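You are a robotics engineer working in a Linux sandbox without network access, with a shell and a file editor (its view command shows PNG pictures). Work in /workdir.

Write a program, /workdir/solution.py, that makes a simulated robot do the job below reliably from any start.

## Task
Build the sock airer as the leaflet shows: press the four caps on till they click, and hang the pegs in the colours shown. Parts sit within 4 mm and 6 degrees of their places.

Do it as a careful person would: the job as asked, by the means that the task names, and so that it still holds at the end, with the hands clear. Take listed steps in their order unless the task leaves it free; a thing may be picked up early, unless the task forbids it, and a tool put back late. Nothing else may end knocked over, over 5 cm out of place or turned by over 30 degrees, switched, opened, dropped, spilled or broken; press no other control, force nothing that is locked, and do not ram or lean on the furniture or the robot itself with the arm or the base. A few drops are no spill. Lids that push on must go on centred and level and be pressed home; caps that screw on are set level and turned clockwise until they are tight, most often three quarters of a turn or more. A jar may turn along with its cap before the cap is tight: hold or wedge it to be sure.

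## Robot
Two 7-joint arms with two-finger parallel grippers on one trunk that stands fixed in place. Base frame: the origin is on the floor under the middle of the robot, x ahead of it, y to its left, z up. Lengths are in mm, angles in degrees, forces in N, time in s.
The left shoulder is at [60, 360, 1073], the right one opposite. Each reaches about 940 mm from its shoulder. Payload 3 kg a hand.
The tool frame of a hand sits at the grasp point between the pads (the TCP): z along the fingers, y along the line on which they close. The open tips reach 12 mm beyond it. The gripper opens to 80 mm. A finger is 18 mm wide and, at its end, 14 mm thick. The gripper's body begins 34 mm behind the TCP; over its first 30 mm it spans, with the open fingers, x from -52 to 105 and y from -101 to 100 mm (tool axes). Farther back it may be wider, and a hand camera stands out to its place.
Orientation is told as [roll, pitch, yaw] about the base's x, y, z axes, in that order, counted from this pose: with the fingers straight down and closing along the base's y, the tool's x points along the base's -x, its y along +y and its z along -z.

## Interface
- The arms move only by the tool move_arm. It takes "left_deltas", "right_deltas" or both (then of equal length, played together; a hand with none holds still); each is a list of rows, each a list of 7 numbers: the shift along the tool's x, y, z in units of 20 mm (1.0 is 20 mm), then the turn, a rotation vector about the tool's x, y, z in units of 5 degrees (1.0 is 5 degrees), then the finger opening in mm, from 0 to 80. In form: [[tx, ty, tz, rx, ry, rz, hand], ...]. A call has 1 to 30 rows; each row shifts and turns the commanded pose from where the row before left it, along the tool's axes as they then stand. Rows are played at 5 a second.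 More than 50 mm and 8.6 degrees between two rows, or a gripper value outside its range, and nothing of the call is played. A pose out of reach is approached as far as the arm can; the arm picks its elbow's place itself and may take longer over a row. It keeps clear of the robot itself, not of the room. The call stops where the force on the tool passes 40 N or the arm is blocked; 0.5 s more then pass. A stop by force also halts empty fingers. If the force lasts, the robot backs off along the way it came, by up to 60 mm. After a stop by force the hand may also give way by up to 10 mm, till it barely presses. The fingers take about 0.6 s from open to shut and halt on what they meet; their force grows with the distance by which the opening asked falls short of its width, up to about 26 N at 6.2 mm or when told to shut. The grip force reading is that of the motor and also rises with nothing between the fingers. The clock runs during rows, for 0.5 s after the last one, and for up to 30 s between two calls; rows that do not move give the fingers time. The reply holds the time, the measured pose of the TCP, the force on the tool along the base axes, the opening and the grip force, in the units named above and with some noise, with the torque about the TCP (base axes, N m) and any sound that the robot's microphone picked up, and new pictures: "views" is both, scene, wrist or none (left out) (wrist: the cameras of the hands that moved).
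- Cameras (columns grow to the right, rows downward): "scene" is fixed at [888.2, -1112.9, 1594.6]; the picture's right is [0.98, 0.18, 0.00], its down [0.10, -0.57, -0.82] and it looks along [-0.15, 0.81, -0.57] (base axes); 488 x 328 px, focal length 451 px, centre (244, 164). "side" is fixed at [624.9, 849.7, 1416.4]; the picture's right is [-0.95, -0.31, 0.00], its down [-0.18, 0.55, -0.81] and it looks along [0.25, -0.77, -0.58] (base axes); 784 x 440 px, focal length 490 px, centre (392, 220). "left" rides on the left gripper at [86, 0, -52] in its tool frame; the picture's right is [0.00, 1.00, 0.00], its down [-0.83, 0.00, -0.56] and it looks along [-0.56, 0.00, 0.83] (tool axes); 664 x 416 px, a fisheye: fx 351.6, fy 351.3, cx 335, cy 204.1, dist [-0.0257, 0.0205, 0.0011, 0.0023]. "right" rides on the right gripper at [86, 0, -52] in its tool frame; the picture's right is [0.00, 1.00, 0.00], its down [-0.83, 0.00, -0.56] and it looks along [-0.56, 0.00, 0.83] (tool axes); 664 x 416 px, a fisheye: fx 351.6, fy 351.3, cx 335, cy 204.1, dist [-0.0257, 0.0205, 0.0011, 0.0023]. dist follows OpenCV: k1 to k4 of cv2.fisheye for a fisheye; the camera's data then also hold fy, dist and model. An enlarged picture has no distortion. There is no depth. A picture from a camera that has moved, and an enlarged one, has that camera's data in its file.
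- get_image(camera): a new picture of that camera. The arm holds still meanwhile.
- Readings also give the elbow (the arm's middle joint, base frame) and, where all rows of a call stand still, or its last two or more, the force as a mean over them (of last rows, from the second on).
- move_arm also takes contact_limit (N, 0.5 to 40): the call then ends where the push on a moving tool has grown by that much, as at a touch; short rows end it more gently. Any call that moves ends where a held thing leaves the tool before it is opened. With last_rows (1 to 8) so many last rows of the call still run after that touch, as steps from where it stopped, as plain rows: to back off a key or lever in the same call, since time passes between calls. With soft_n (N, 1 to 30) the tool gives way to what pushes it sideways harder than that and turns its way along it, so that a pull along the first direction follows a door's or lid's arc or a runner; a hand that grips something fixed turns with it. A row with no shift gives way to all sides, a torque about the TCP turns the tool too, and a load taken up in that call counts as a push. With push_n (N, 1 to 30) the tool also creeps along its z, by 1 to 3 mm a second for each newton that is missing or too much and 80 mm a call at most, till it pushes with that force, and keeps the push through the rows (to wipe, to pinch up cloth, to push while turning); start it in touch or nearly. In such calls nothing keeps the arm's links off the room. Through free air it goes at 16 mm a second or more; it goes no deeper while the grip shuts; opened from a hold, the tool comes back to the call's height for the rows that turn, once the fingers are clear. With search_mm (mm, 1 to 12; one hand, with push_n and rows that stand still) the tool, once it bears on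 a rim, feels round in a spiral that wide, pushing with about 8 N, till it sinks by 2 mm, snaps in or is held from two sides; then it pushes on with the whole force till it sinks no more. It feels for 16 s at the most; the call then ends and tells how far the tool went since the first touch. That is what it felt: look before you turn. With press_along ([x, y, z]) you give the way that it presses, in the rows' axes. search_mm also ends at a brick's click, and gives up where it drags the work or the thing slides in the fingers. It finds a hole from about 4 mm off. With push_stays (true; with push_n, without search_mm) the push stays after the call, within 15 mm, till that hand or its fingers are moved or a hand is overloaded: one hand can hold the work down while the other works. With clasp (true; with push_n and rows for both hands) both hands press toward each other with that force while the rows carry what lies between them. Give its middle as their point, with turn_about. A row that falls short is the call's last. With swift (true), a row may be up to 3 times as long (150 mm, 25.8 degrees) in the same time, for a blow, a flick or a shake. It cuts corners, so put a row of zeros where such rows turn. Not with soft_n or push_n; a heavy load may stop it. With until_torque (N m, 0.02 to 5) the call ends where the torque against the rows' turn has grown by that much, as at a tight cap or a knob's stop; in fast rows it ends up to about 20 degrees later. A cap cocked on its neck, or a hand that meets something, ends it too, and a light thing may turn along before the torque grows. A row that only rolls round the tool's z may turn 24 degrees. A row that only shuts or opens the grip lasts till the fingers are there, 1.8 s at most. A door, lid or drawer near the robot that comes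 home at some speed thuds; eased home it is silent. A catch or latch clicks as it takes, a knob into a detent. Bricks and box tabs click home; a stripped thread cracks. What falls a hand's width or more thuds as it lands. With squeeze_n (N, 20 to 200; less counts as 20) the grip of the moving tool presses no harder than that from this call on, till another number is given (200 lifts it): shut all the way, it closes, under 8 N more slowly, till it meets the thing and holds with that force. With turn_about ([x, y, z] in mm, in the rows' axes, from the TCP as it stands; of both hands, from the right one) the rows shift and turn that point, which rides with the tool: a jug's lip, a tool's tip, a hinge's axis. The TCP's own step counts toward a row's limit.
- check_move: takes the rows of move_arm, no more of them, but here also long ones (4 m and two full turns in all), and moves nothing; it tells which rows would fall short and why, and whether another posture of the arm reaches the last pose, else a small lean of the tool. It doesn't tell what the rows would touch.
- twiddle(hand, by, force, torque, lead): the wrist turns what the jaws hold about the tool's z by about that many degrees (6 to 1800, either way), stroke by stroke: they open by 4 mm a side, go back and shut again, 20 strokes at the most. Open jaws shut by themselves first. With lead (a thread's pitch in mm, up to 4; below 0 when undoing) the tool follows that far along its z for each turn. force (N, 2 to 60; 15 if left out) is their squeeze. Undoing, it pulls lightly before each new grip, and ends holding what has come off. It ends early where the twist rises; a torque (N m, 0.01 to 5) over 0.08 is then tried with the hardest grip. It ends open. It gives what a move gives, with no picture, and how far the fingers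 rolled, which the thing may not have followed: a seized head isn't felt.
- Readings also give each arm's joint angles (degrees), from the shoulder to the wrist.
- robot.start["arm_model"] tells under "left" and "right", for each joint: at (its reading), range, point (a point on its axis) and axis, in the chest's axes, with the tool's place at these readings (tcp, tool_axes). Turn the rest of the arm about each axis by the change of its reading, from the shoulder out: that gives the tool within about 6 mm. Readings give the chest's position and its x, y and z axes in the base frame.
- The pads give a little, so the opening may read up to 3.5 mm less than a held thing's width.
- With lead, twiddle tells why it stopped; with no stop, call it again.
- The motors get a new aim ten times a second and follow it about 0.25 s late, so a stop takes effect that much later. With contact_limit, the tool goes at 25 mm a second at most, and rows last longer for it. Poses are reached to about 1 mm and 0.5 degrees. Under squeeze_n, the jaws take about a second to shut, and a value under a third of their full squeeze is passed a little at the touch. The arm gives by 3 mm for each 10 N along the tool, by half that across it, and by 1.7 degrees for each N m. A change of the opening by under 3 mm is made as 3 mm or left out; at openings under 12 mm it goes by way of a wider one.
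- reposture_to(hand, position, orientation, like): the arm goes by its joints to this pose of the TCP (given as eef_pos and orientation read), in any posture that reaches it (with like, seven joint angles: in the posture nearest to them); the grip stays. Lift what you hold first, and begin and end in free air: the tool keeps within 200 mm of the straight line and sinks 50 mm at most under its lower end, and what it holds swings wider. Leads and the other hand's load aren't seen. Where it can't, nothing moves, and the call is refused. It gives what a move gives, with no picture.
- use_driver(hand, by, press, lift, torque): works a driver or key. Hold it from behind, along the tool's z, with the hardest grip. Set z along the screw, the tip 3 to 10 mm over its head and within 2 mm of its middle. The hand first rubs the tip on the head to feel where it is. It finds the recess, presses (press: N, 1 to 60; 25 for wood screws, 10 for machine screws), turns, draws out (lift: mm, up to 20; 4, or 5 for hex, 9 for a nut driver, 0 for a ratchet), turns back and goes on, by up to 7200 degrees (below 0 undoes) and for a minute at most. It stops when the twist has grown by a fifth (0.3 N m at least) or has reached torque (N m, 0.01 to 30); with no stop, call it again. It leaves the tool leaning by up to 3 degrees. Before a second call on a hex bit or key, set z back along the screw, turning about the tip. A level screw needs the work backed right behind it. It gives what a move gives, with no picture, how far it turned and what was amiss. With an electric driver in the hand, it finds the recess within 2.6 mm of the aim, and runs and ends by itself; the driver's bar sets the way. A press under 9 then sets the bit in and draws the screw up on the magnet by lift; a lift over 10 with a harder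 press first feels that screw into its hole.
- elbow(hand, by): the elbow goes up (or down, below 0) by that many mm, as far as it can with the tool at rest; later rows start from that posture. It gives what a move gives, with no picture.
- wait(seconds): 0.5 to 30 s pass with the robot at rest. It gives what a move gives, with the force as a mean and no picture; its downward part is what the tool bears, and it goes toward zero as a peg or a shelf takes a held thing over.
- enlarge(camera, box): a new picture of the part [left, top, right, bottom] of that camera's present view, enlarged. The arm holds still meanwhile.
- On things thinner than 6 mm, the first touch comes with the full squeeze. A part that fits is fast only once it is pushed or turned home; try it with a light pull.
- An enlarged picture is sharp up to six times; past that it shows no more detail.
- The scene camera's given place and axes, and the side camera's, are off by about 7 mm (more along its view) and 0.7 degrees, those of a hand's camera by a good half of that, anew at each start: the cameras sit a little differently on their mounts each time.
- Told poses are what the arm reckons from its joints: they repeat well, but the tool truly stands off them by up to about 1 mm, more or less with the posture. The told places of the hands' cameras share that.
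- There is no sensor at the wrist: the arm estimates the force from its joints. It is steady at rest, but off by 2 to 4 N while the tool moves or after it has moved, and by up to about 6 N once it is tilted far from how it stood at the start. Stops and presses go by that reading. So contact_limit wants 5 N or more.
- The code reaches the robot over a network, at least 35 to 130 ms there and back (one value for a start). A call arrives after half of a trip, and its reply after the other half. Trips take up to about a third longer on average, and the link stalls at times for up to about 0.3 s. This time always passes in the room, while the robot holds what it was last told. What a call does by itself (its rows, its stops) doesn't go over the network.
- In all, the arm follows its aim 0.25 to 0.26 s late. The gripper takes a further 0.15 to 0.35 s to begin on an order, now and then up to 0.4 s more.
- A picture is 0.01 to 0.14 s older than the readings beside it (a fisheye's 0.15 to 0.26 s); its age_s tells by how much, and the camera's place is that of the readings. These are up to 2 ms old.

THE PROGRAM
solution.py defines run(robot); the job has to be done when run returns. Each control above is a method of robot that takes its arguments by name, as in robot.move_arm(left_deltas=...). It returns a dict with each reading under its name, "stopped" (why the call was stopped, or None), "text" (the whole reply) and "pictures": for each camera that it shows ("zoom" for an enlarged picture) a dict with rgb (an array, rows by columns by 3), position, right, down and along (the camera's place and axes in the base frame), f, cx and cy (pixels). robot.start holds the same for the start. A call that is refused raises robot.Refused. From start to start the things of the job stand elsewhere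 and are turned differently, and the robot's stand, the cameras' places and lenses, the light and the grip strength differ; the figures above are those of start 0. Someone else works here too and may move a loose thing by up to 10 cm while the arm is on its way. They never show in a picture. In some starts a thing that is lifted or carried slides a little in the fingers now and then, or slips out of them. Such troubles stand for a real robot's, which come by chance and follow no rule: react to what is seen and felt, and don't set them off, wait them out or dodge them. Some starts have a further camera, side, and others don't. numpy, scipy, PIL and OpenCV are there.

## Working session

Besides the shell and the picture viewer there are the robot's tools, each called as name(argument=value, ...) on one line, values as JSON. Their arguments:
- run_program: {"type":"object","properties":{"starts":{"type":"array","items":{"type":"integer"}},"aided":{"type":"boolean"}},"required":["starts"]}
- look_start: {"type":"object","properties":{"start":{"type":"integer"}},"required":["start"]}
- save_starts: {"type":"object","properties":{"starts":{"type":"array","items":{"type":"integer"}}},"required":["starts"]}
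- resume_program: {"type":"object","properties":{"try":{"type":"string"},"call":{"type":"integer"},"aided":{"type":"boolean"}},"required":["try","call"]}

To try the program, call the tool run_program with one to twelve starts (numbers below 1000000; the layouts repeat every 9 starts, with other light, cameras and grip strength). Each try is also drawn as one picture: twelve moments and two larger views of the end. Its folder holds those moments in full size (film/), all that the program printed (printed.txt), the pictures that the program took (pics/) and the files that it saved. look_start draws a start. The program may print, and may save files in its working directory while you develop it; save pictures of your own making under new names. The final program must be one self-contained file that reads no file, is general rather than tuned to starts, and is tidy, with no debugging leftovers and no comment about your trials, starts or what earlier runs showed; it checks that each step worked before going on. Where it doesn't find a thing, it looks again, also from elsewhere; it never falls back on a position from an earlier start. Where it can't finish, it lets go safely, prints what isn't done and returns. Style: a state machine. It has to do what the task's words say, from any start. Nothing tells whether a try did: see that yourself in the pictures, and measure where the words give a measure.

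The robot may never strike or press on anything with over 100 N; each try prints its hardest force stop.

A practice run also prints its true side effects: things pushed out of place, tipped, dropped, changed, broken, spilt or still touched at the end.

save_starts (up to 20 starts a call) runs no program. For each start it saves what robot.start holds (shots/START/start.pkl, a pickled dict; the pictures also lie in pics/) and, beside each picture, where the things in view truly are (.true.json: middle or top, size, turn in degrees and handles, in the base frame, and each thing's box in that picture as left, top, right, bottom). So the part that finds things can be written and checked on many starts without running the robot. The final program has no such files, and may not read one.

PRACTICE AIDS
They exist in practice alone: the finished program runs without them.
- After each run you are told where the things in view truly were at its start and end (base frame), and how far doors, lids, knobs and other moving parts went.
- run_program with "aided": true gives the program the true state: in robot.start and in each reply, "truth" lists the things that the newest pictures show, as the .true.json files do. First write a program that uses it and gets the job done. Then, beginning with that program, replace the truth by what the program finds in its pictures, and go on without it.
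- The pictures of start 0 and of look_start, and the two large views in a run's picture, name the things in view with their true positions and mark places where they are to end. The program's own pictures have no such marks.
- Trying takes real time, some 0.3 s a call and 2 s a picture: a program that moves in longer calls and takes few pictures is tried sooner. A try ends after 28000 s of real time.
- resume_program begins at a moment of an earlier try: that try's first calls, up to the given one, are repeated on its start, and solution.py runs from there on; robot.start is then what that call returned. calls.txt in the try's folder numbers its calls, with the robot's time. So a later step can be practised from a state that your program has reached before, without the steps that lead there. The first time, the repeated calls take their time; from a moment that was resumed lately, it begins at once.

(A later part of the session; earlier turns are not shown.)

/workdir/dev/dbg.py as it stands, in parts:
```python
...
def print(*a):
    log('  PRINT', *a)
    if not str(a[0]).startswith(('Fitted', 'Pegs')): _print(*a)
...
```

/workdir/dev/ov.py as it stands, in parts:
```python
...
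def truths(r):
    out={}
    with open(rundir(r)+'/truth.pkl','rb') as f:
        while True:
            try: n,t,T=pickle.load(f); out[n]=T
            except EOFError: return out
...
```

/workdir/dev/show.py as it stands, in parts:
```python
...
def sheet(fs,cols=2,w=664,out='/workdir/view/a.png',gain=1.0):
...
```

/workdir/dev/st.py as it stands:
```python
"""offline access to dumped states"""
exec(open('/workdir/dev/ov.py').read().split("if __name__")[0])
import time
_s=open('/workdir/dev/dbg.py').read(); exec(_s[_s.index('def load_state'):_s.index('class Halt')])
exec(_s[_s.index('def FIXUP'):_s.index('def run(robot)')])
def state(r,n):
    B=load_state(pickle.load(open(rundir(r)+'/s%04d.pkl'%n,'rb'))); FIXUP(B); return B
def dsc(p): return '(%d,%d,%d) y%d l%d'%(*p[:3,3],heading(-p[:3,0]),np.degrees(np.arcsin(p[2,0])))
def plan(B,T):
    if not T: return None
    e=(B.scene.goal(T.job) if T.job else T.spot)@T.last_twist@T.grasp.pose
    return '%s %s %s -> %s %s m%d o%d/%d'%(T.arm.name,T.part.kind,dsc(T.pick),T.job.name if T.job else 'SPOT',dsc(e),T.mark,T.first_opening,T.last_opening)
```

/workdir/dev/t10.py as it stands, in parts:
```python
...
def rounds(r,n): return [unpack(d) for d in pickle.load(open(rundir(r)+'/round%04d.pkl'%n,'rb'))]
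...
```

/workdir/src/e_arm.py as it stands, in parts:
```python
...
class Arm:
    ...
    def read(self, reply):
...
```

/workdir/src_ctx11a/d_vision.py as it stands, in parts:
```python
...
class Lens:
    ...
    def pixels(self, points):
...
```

```bash
cd /workdir; cat src/f_finding.py
```

```text
# --------------------------------------------------------------------------
# Finding the parts on the table
# --------------------------------------------------------------------------

CELL = 2.5
MAP_CORNER = np.array([470.0, -720.0])
MAP_SIZE = (264, 576)
MAP_CELLS = MAP_CORNER + CELL * np.moveaxis(np.indices(MAP_SIZE), 0, -1)
FLAT = (10, 10, 0.01, 0.01, 0.01, 6)       # the freedom of a part that lies on the table
FREE = (10, 10, 10, 8, 8, 8)
ACROSS = (5, 5, 1.5, 2, 2, 4)              # in a camera's axes
UPRIGHT = (10, 10, 0.01, 0.01, 0.01, 0.01)
LEANING = (10, 10, 0.01, 1, 1, 0.01)       # a peg has play in the block


def cells_of(points):
    """The map's row and column under each point."""
    cells = np.rint((np.asarray(points)[..., :2] - MAP_CORNER) / CELL).astype(int)
    return tuple(np.moveaxis(np.clip(cells, 0, np.subtract(MAP_SIZE, 1)), -1, 0))


class Sight:
    """A view's tones, and how far it sees before the hand or a known thing is in the way."""

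    def __init__(self, view, blockers):
        self.view, self.tone = view, view.tone_image(0.7)
        self.pixels = np.dstack(np.meshgrid(*[np.arange(1, n, 3) for n in view.size]))
        self.rays = view.rays(self.pixels)
        self.range = self.range_to(view.hand + list(blockers))

    def range_to(self, boxes):
        hits = Boxes(boxes).first_hit(self.view.eye, self.rays.reshape(-1, 3), 1.5)
        return hits.reshape(self.rays.shape[:2]).astype(np.float32)

    def at(self, image, pixels):
        """The nearest values in an image of any scale."""
        columns, rows = np.moveaxis(np.clip((pixels + 0.5) / self.view.size, 0, 0.9999), -1, 0)
        return image[(rows * image.shape[0]).astype(int), (columns * image.shape[1]).astype(int)]

    def sees(self, points, pixels):
        in_front = np.linalg.norm(points - self.view.eye, axis=-1) < self.at(self.range, pixels) + 2
        return in_front & self.view.frames(pixels, 1)

    def weight(self, points, pixels):
        """How much this view's word counts at these points."""
        offsets = self.view.eye - points
        return self.sees(points, pixels) * (400 * np.maximum(offsets[..., 2], 0) / np.sum(offsets ** 2, axis=-1)) ** 3


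class TableMap:
    """The table as seen from straight above, put together from several views."""

    def __init__(self, views, blockers=()):
        self.views, self.blockers = views, list(blockers)
        self.sights = [Sight(view, blockers) for view in views]
        self.levels = {}
        self.seen = self.weight() > 1e-3
        self.bare = opened(self.seen & (self.colour("table", TABLE) > 0.3), 9)
        if not self.bare.any():
            raise Trouble("the table is not in view")
        _, labels = cv2.connectedComponents(opened(self.bare | ~self.seen, 5))
        self.bare &= labels == np.bincount(labels[self.bare > 0]).argmax()
        self.table = cv2.fillConvexPoly(np.zeros(MAP_SIZE, np.uint8), cv2.convexHull(cv2.findNonZero(self.bare)), 1)

    def level(self, z):
        """For each view, the tones on this level and how much they count."""
        if z not in self.levels:
            points = np.dstack([MAP_CELLS, np.full(MAP_SIZE, z)])
            self.levels[z] = []
            for sight in self.sights:
                pixels = sight.view.pixels(points)
                tone, weight = sight.view.sample(pixels, sight.tone), sight.weight(points, pixels)
                self.levels[z].append((tone, weight.astype(np.float32)))
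        return self.levels[z]

    def weight(self, z=TABLE):
        return sum(weight for _, weight in self.level(z))

    def colour(self, name, z):
        return sum(likeness(tone, name) * weight for tone, weight in self.level(z)) / (self.weight(z) + 1e-9)

    def guesses(self, kind, colour, resting, count):
        """The poses at which the part's footprint best covers its colour."""
        corners = place(resting, SHAPES[kind].corners)
        standing = kind == "peg" and resting[2, 2] > 0.9
        level = TABLE + (corners[:, 2].max() - 8 if standing else min(corners[:, 2].max() * 0.6, 10))
        picture = self.colour(colour, round(level)).astype(np.float32)
        reach = int(np.linalg.norm(corners[:, :2], axis=1).max() / CELL) + 7
        is_round = kind in ("cap", "peg") and abs(resting[2, 2]) > 0.9
        yaws = [0] if is_round else np.arange(-90, 90, min(30, 180 / round(reach / 1.4)))
        scores = []
        for yaw in yaws:
            hull = cv2.convexHull(np.rint(16 * (corners @ turn(UP, yaw).T / CELL + reach)[:, 1::-1]).astype(np.int32))
            inside = cv2.fillConvexPoly(np.zeros((2 * reach + 1,) * 2, np.uint8), hull, 1, shift=4)
            away, depth = (cv2.distanceTransform(mask, cv2.DIST_L2, 3) for mask in (1 - inside, inside))
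            core, fringe = depth > 1.2, (away > 1.5) & (away < 4.5)
            scores.append(cv2.filter2D(picture, -1, core / core.sum() - fringe / fringe.sum(), borderType=0))
        best, which = np.max(scores, axis=0) * self.table, np.argmax(scores, axis=0)
        peaks = np.argwhere((best == cv2.dilate(best, np.ones((9, 9), np.uint8))) & (best > 0.2))
        peaks = sorted(map(tuple, peaks), key=lambda cell: -best[cell])[:count]
        ends = (0,) if is_round or kind in ("base", "rail", "bar") else (0, 180)
        return [flat_pose(*MAP_CELLS[cell], TABLE, yaws[which[cell]] + end) @ resting for cell in peaks for end in ends]

    def sight_weights(self, part):
        """How well each view shows the part."""
        return np.array([sight.weight(part.skin, sight.view.pixels(part.skin)).mean() for sight in self.sights])

    def examine(self, part, reach=7.0):
        """Fits the part in the views that show it well, and marks how sure it is, from 0 to 1."""
        weights = np.sqrt(self.sight_weights(part))
        chosen = [k for k in np.argsort(-weights)[:2] if weights[k] >= 0.4 * weights.max()]
        fits = [refit(part, self.views[k], reach, self.blockers) for k in chosen]
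        marks = [(fit.support + coverage(self.views[k], visible_shape(part), fit.pose, part.colour, self.blockers)) / 2
                 for k, fit in zip(chosen, fits)]
        weights = weights[chosen] * [fit.seen for fit in fits] + 1e-9
        part.pose = fits[int(np.argmax(marks * weights))].pose
        return np.average(marks, weights=weights)

    def find(self, kind, colour, count, resting):
        """Parts of this kind with their marks; false ones may be among them."""
        parts = [Part(kind, colour, guess) for guess in self.guesses(kind, colour, resting, count + 4)]
        return [(part, self.examine(part)) for part in parts]

    def cloud(self, colour, known):
        """The points in space that have this colour in every view that shows them, known parts aside."""
        cells, heights = MAP_CELLS[::2, ::2][self.table[::2, ::2] > 0], TABLE + np.arange(4, 240, 6)
        points = np.c_[np.repeat(cells, len(heights), axis=0), np.tile(heights, len(cells))]
        votes = np.zeros(len(points), int)
        inner = cv2.erode(self.table, np.ones((9, 9), np.uint8), borderValue=0)
        for sight in self.sights:
            pixels = sight.view.pixels(points)
            alike = cv2.dilate(opened(likeness(sight.tone, colour) > 0.3, 3), np.ones((3, 3), np.uint8))
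            on_table = sight.view.on_level(sight.pixels, TABLE)
            telling = inner[cells_of(on_table)] & (sight.range_to(known) > 2e3)
            seen = sight.sees(points, pixels)
            keep = (sight.at(alike, pixels) > 0) | ~seen
            points, votes = points[keep], (votes + (seen & sight.at(telling, pixels)))[keep]
        return points[votes >= 2]

    def free_guesses(self, kind, points):
        """Poses of a part along the line that runs through most of these points."""
        if len(points) < 5:
            return []
        shape, chance = SHAPES[kind], np.random.default_rng(0)
        points = chance.permutation(points)[:1500]
        starts, ends = chance.choice(points, (2, 600))
        ways, offsets = unit(ends - starts), points - ((starts + ends) / 2)[:, None]
        along = np.einsum("kna,ka->kn", offsets, ways)
        within = (np.sum(offsets ** 2, axis=2) - along ** 2 < (shape.width / 2 + 3) ** 2) & (np.abs(along) < shape.length / 2)
        inliers = points[within[np.argmax(within.sum(1) * np.any(ways, axis=1))]]
        if len(inliers) < 5:
            return []
        centre = inliers.mean(0)
        way = np.linalg.svd(inliers - centre, full_matrices=False)[2][0]
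        along = (points - centre) @ way
        along = along[np.sum((points - centre) ** 2, axis=1) - along ** 2 < (shape.width / 2 + 3) ** 2]
        low, high = np.percentile(along[np.abs(along) < shape.length], (1, 99))
        middles = {round(at / 8) * 8 for at in (low + shape.length / 2, (low + high) / 2, high - shape.length / 2)}
        lying = RESTING[kind][kind in ("cap", "peg")][:3, :3]
        level = turn(UP, heading(way)) @ turn(Y, angle_between(way, UP) - 90)
        spins = ([turn(X, roll) for roll in (0, -35, 35, 90)] if kind in ("rail", "bar") else
                 [turn(UP, end) @ turn(X, roll) for end in (0, 180) for roll in ((0, 45) if kind == "leg" else (0,))])
        return [pose_of(centre + middle * way, level @ spin @ lying) @ pose_of(-shape.centre)
                for middle in middles for spin in spins]

    def examine_in_space(self, part, slack):
        """Fits the part in its best views at once, which tells its height too, and marks it."""
        weights = self.sight_weights(part)
        views = [self.views[k] for k in np.argsort(-weights)[:4] if weights[k] > 0.05 * weights.max()]
        if len(views) < 2:
            return 0.0 if part.askew else self.examine(part)
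        shape = visible_shape(part)
        part.pose = fit_shape([(view, shape) for view in views], part.colour, part.pose, slack, 10,
                              blockers=self.blockers).pose
        fits = [fit_shape([(view, shape)], part.colour, part.pose, (0.5, 0.5, 0.5, 0.2, 0.2, 0.2), 1.5,
                          blockers=self.blockers) for view in views]
        marks = [fit.support + coverage(view, shape, part.pose, part.colour, self.blockers) for view, fit in zip(views, fits)]
        return np.average(marks, weights=[fit.seen + 1e-9 for fit in fits]) / 2

    def shadiest_spot(self, base, things):
        """The spot on the tray's floor where its even light is most broken, these things aside, and how much."""
        xs, ys = (np.arange(3 - half, half - 3, 2) for half in TRAY_HALF)
        points = place(base.pose, grid(xs, ys, (TRAY_FLOOR + CAP_HEIGHT / 2,))).reshape(len(xs), len(ys), 3)
        total = weights = 0
        for sight in self.sights:
            pixels = sight.view.pixels(points)
            tone = sight.view.sample(pixels, sight.tone)
            clear = (sight.at(sight.range_to(things + sight.view.hand), pixels) > 2e3) & sight.view.frames(pixels, 2)
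            clear = cv2.erode((clear & (likeness(tone, "teal") > 0.5)).astype(np.float32), np.ones((3, 3)))
            light = np.exp(tone[..., 2] / 2)
            detail = blurred(light, clear, 1) - blurred(light, clear, 2.5)
            for axis in (1, 0):       # the rims cast straight shadows
                detail -= np.ma.median(np.ma.array(detail, mask=clear == 0), axis, keepdims=True).filled(0)
            weight = clear * np.sqrt(sight.weight(points, pixels))
            total, weights = total + weight * np.log1p(blurred(np.abs(detail), clear, 2) / 0.0012), weights + weight
        shading = blurred(total / (weights + 1e-9), weights / (np.median(weights) + 1e-9), 2.5, 0.1)
        return points.reshape(-1, 3)[shading.argmax()], shading.max()

    def is_gone(self, part):
        """Whether the bare table shows where the part was."""
        bare, total = 0.0, 1e-3
        for sight in self.sights:
            pixels = sight.view.pixels(part.core)
            weights = sight.weight(part.core, pixels)
            bare, total = bare + weights @ likeness(sight.at(sight.tone, pixels), "table"), total + weights.sum()
        return bare / total > 0.45

    def ground(self):
        """How far each cell is from the table's edge or the leaflet, and boxes round the leaflet."""
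        light = sum(tone[..., 2] * weight for tone, weight in self.level(TABLE)) > 0
        _, labels = cv2.connectedComponents(opened(self.table & self.seen & ~self.bare, 17))
        walls = []
        for label in np.flatnonzero(np.bincount(labels[light], minlength=1)[1:] * CELL ** 2 > 12000) + 1:
            cells = MAP_CELLS[labels == label]
            for y in np.arange(cells[:, 1].min(), cells[:, 1].max(), 50):
                xs = cells[np.abs(cells[:, 1] - y - 25) <= 25, 0]
                walls.append(box((xs.min(), xs.max() + 100), (y, y + 50), (TABLE, TABLE + LEAFLET_HEIGHT)))
        to_walls = Boxes(walls).distance(np.dstack([MAP_CELLS, np.full(MAP_SIZE, TABLE + 50)]))
        return np.clip(to_walls, 0, CELL * cv2.distanceTransform(self.table, cv2.DIST_L2, 5)), walls


def opened(mask, size):
    return cv2.morphologyEx(mask.astype(np.uint8), cv2.MORPH_OPEN, np.ones((size, size), np.uint8))


def blurred(image, weights, width, doubt=1e-3):
    return cv2.GaussianBlur(image * weights, (0, 0), width) / (cv2.GaussianBlur(weights, (0, 0), width) + doubt)


def commonest_tone(view):
    """The tone that most of the table has in this view."""
    points = grid(np.arange(600, 960, 8), np.arange(-550, 550, 8), (TABLE,))
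    pixels = view.pixels(points)
    found = tones(view.sample(pixels[view.frames(pixels) & ~Boxes(view.hand).hide(view.eye, points, 2)]))
    tone = np.median(found, axis=0)
    for _ in range(3):
        tone = np.median(found[np.linalg.norm(found[:, :2] - tone[:2], axis=1) < 0.15], axis=0)
    return tone


def visible_shape(part):
    return PEG_ABOVE_BLOCK if part.in_block else part.shape


def refit(part, view, reach, blockers=()):
    """Fits a loose part in one view, near where it is thought to be."""
    sights = [(view, visible_shape(part))]
    if part.askew:
        return fit_shape(sights, part.colour, part.pose, ACROSS, reach, view.pose[:3, :3], blockers=blockers)
    if part.in_block:
        head = (PEG_NECK + PEG_LENGTH) / 2 * UP
        fit = fit_shape(sights, part.colour, part.pose, LEANING, reach, pivot=place(part.pose, head), blockers=blockers)
        return replace(fit, pose=shifted(part.pose, place(fit.pose, head) - place(part.pose, head)))
    slack = UPRIGHT if part.kind == "cap" and abs(part.pose[2, 2]) > 0.9 else FLAT
    lengthwise = turn(UP, heading(part.pose[:3, part.shape.axis]))
    return fit_shape(sights, part.colour, part.pose, slack, reach, lengthwise, blockers=blockers)


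def refit_closely(part, view, blockers):
    """Fits a part before it is grasped, and tries the poses that are easily mistaken for its own."""
    as_known, poses = refit(part, view, 7, blockers), []
    if part.kind == "cap":
        foot = part.centre - CAP_HEIGHT / 2 * UP
        poses = [flat_pose(*foot, yaw) @ resting
                 for resting, yaws in zip(RESTING["cap"], ([0], range(0, 360, 30), [0])) for yaw in yaws]
    elif part.kind != "peg" and as_known.firm[0] < 0.5:
        poses = [shifted(as_known.pose, by * as_known.pose[:3, part.shape.axis]) for by in range(-105, 110, 14)]

    def merit(fit):
        return fit.seen * (fit.support - 0.6)

    best = max([refit(replace(part, pose=pose), view, 5, blockers) for pose in poses], key=merit, default=as_known)
    return best if merit(best) > merit(as_known) + 4 and best.good(0.7) else as_known


def overlap(a, b):
    """The larger share of either part that lies in the other."""
    return max(np.mean(Boxes(p.boxes).distance(q.core) < 2.5) for p, q in ((a, b), (b, a)))


def block_round(pegs):
    """The peg block, as a box round the pegs that stand in it."""
    centre, size, yaw = cv2.minAreaRect(np.array([peg.pose[:2, 3] for peg in pegs], np.float32))
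    half = np.r_[np.array(size) / 2 + BLOCK_MARGIN, BLOCK_HEIGHT / 2]
    return [(flat_pose(*centre, TABLE + BLOCK_HEIGHT / 2, yaw), half)]


# --------------------------------------------------------------------------
# Reading the leaflet
# --------------------------------------------------------------------------

def plan_windows(view):
    """Windows round the teal patches on paper, the largest first: one is the plan from above."""
    tone = view.tone_image()
    paper = likeness(tone, "white") > 0.3
    _, _, stats, _ = cv2.connectedComponentsWithStats(opened(likeness(tone, "teal") > 0.5, 3))
    windows = []
    for left, top, width, height, area in sorted(stats[1:], key=lambda row: -row[4]):
        middle, half = np.array([left + width / 2, top + height / 2]), 0.85 * max(width, height) + 8
        low, high = np.maximum(middle - half, 0).astype(int), np.minimum(middle + half, view.size).astype(int)
        if area > 80 and paper[low[1]:high[1], low[0]:high[0]].mean() > 0.3:
            windows.append((*low, *high))
    return windows[:3]


def read_plan(view):
    """Each bar's peg colours from left to right, if this view shows the plan; else None."""
    tone = view.tone_image(1.5)
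    inked = opened(tone[..., 2] < np.percentile(tone[..., 2], 85) - 0.35, 7)
    _, labels = cv2.connectedComponents(inked)
    label = labels[view.size[1] // 2, view.size[0] // 2]
    if not label:
        return None
    pixels = np.argwhere(labels == label)[::5, ::-1].astype(np.float32)
    rays = view.rays(pixels)
    up_and_left = np.c_[np.arcsin(rays[:, 2]), np.arctan2(rays[:, 1], rays[:, 0])]
    signs = grid((1, -1), (1, -1))
    corners = pixels[np.argmax(up_and_left / up_and_left.std(0) @ signs.T, axis=0)]
    onto = cv2.getPerspectiveTransform((signs * (TRAY_HALF - 3)).astype(np.float32), corners)

    def colour_at(x, y):
        spots = cv2.perspectiveTransform(ring(4, 0, (x, y), 8)[None, :, :2], onto)[0]
        found = np.median(view.sample(spots, tone), axis=0)
        return max(COLOURS, key=lambda name: likeness(found, name))

    rows = {row: [colour_at(x, y) for y in PEG_HOLES] for row, x in ROWS.items()}
    has_caps = all(colour_at(x, y) == "teal" for x, y in signs * (SOCKET_X, SOCKET_Y))
    return rows if has_caps and set(rows["far"] + rows["near"]) <= set(PEG_COLOURS) else None
```

```bash
cd /workdir/dev; export OMP_NUM_THREADS=1; python3 - <<'E'
exec(open('/workdir/dev/t10.py').read().split("if __name__")[0])
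V=rounds('033_409',128); ims=[]
for k in range(len(V)):
    v=V[k]; c=v.pixels(np.array([850,265,748.])); print(k,v.eye,c)
for k in (len(V)-1,len(V)-2,len(V)-3,len(V)-5):
    v=V[k]; ims.append(v.rgb[::-1,::-1,::-1].astype(np.uint8))
sheet(ims,2,664)
T=truths('033_409'); n=max(k for k in T if k<=128)
for t in T[n]:
    if 'leg' in t['name']: print(t)
E
cat sb.py; cat t10.py | head -30
```

```text
0 [ 554.6  -306.34 1107.82] [651.46 292.32]
1 [ 554.69 -176.98 1090.86] [605.69 163.77]
2 [ 559.55  310.45 1100.57] [302.09 325.52]
3 [ 564.39  181.2  1086.05] [404.18 147.82]
4 [744.34 169.36 954.85] [275.28 197.64]
5 [663.13 185.54 918.68] [304.82 205.04]
6 [743.75 361.28 954.66] [397.83 199.66]
7 [ 593.08 -457.18 1108.58] [699.71 264.54]
8 [ 594.68 -326.95 1090.25] [668.79 153.67]
9 [ 600.32  460.69 1099.75] [185.19 293.2 ]
10 [ 604.82  331.34 1086.78] [281.06 124.84]
11 [768.85 173.44 960.7 ] [304.93 173.91]
12 [688.27 190.84 925.72] [311.8  176.23]
13 [769.6  366.5  960.06] [363.21 184.22]
{'name': 'white airer leg', 'centre': [845.0, 245.0, 748.0], 'size': [16.0, 16.0, 212.0], 'yaw': 178.0, 'tilt': 90, 'foot_top_z': [740.0, 756.0]}
{'name': 'white airer leg', 'centre': [848.0, 270.0, 748.0], 'size': [16.0, 16.0, 212.0], 'yaw': -85.0, 'tilt': 90, 'foot_top_z': [740.0, 756.0]}
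{'name': 'white airer leg', 'centre': [918.0, 294.0, 748.0], 'size': [16.0, 16.0, 212.0], 'yaw': -89.0, 'tilt': 90, 'foot_top_z': [740.0, 756.0]}
{'name': 'white airer leg', 'centre': [760.0, -133.0, 852.0], 'size': [16.0, 16.0, 212.0], 'yaw': -90.0, 'tilt': 0, 'foot_top_z': [746.0, 958.0]}
"""stock benchmark: sb.py [-v] run[:n] ..."""
exec(open('/workdir/dev/t10.py').read().split("if __name__")[0])
import os
def cases(a):
    if ':' in a: r,n=a.split(':'); return [(r,int(k)) for k in n.split(',')]
    return [(a,int(f[-8:-4])) for f in sorted(glob.glob(rundir(a)+'/round*.pkl'))]
def truth_at(r,n):
    T=truths(r); out=[]; first=max([k for k in [int(l.split('#')[1].split()[0]) for l in open(rundir(r)+'/log.txt') if l.startswith(('RECOVER','LAY_DOWN'))] if k<=n]+[0])
    for k in sorted(T):
        if first<k<=n: out+=[t for t in T[k] if not any(t['name']==u['name'] and np.linalg.norm(np.subtract(t['centre'],u['centre']))<4 for u in out)]
    return out
def fix(B):
    B.scene.__dict__.setdefault('clue',None); B.detours=0
    for a in B.arms: a.__dict__.setdefault('span',0)
    return B
def err(p,T):
    return min((np.linalg.norm(p.centre-t['centre']) for t in T if p.kind in t['name'].split()[-1] and (p.kind!='peg' or p.colour in t['name'])),default=-1)
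def scene_at(r,n):
    k=max(int(f[-8:-4]) for f in glob.glob(rundir(r)+'/s0*.pkl') if int(f[-8:-4])<=n); B=fix(state(r,k))
    B.scene.loose=[p for p in B.scene.loose if p.centre[2]<TABLE+47 or p.askew]
    return B
if __name__=='__main__':
    MARK={}
    def spy(name):
        f=getattr(TableMap,name)
        def g(s,p,*a,**k):
            m=f(s,p,*a,**k); MARK[id(p)]=(m,p); return m
        setattr(TableMap,name,g)
    spy('examine'); spy('examine_in_space')
    for a in sys.argv[1:]:
        for r,n in cases(a):
            V=rounds(r,n); B=scene_at(r,n); S=B.scene; T=truth_at(r,n); t=time.process_time(); MARK.clear()
            try: miss=S.take_stock(V)
            except Trouble as e: print(r,n,e); continue
            low={}
            for p in S.loose: low[p.kind]=min(low.get(p.kind,9),MARK.get(id(p),(0,))[0])
            print(r,n,'v%d'%len(V),'%.0fs'%(time.process_time()-t),' '.join('%s%.2f'%(k[0],m) for k,m in sorted(low.items())),'MISS %s'%miss if miss else '','clue' if S.clue is not None else '',
                  *['[%s%s %s e%.0f m%.2f]'%(p.kind,'*'*p.askew,np.round(place(inverse(S.base.pose),p.centre)).astype(int),err(p,T),MARK.get(id(p),(0,))[0]) for p in S.loose if p.askew or (err(p,T)>7 and not p.in_block) or p.kind in('cap','peg') and not p.upright or id(p) not in MARK],flush=True)
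"""t10.py run:n ... : take_stock offline on a dumped round"""
exec(open('/workdir/dev/st.py').read())
def rounds(r,n): return [unpack(d) for d in pickle.load(open(rundir(r)+'/round%04d.pkl'%n,'rb'))]
def near_truth(r,n):
    T=truths(r); out={}
    for k in sorted(T):
        if n-45<=k<=n:
            for t in T[k]: out[t['name'],tuple(np.round(np.array(t['centre'])/10))]=t
    return list(out.values())
if __name__=='__main__':
  ims=[]
  for a in sys.argv[1:]:
    r,n=a.split(':'); n=int(n); V=rounds(r,n)
    k=max(int(f[-8:-4]) for f in glob.glob(rundir(r)+'/s0*.pkl') if int(f[-8:-4])<=n); B=state(r,k); S=B.scene
    t=time.time(); print(a,len(V),S.take_stock(V),S.clue,'%.0fs'%(time.time()-t))
    for p in S.loose:
        if p.askew: print('  ',p.kind,p.centre,p.pose[:3,p.shape.axis])
    for v in V:
        im=None
        for p in S.loose+[S.base]: im=draw(v,visible_shape(p),p.pose,im)
        ims.append(im[::-1,::-1])
  sheet(ims,2,664)
```

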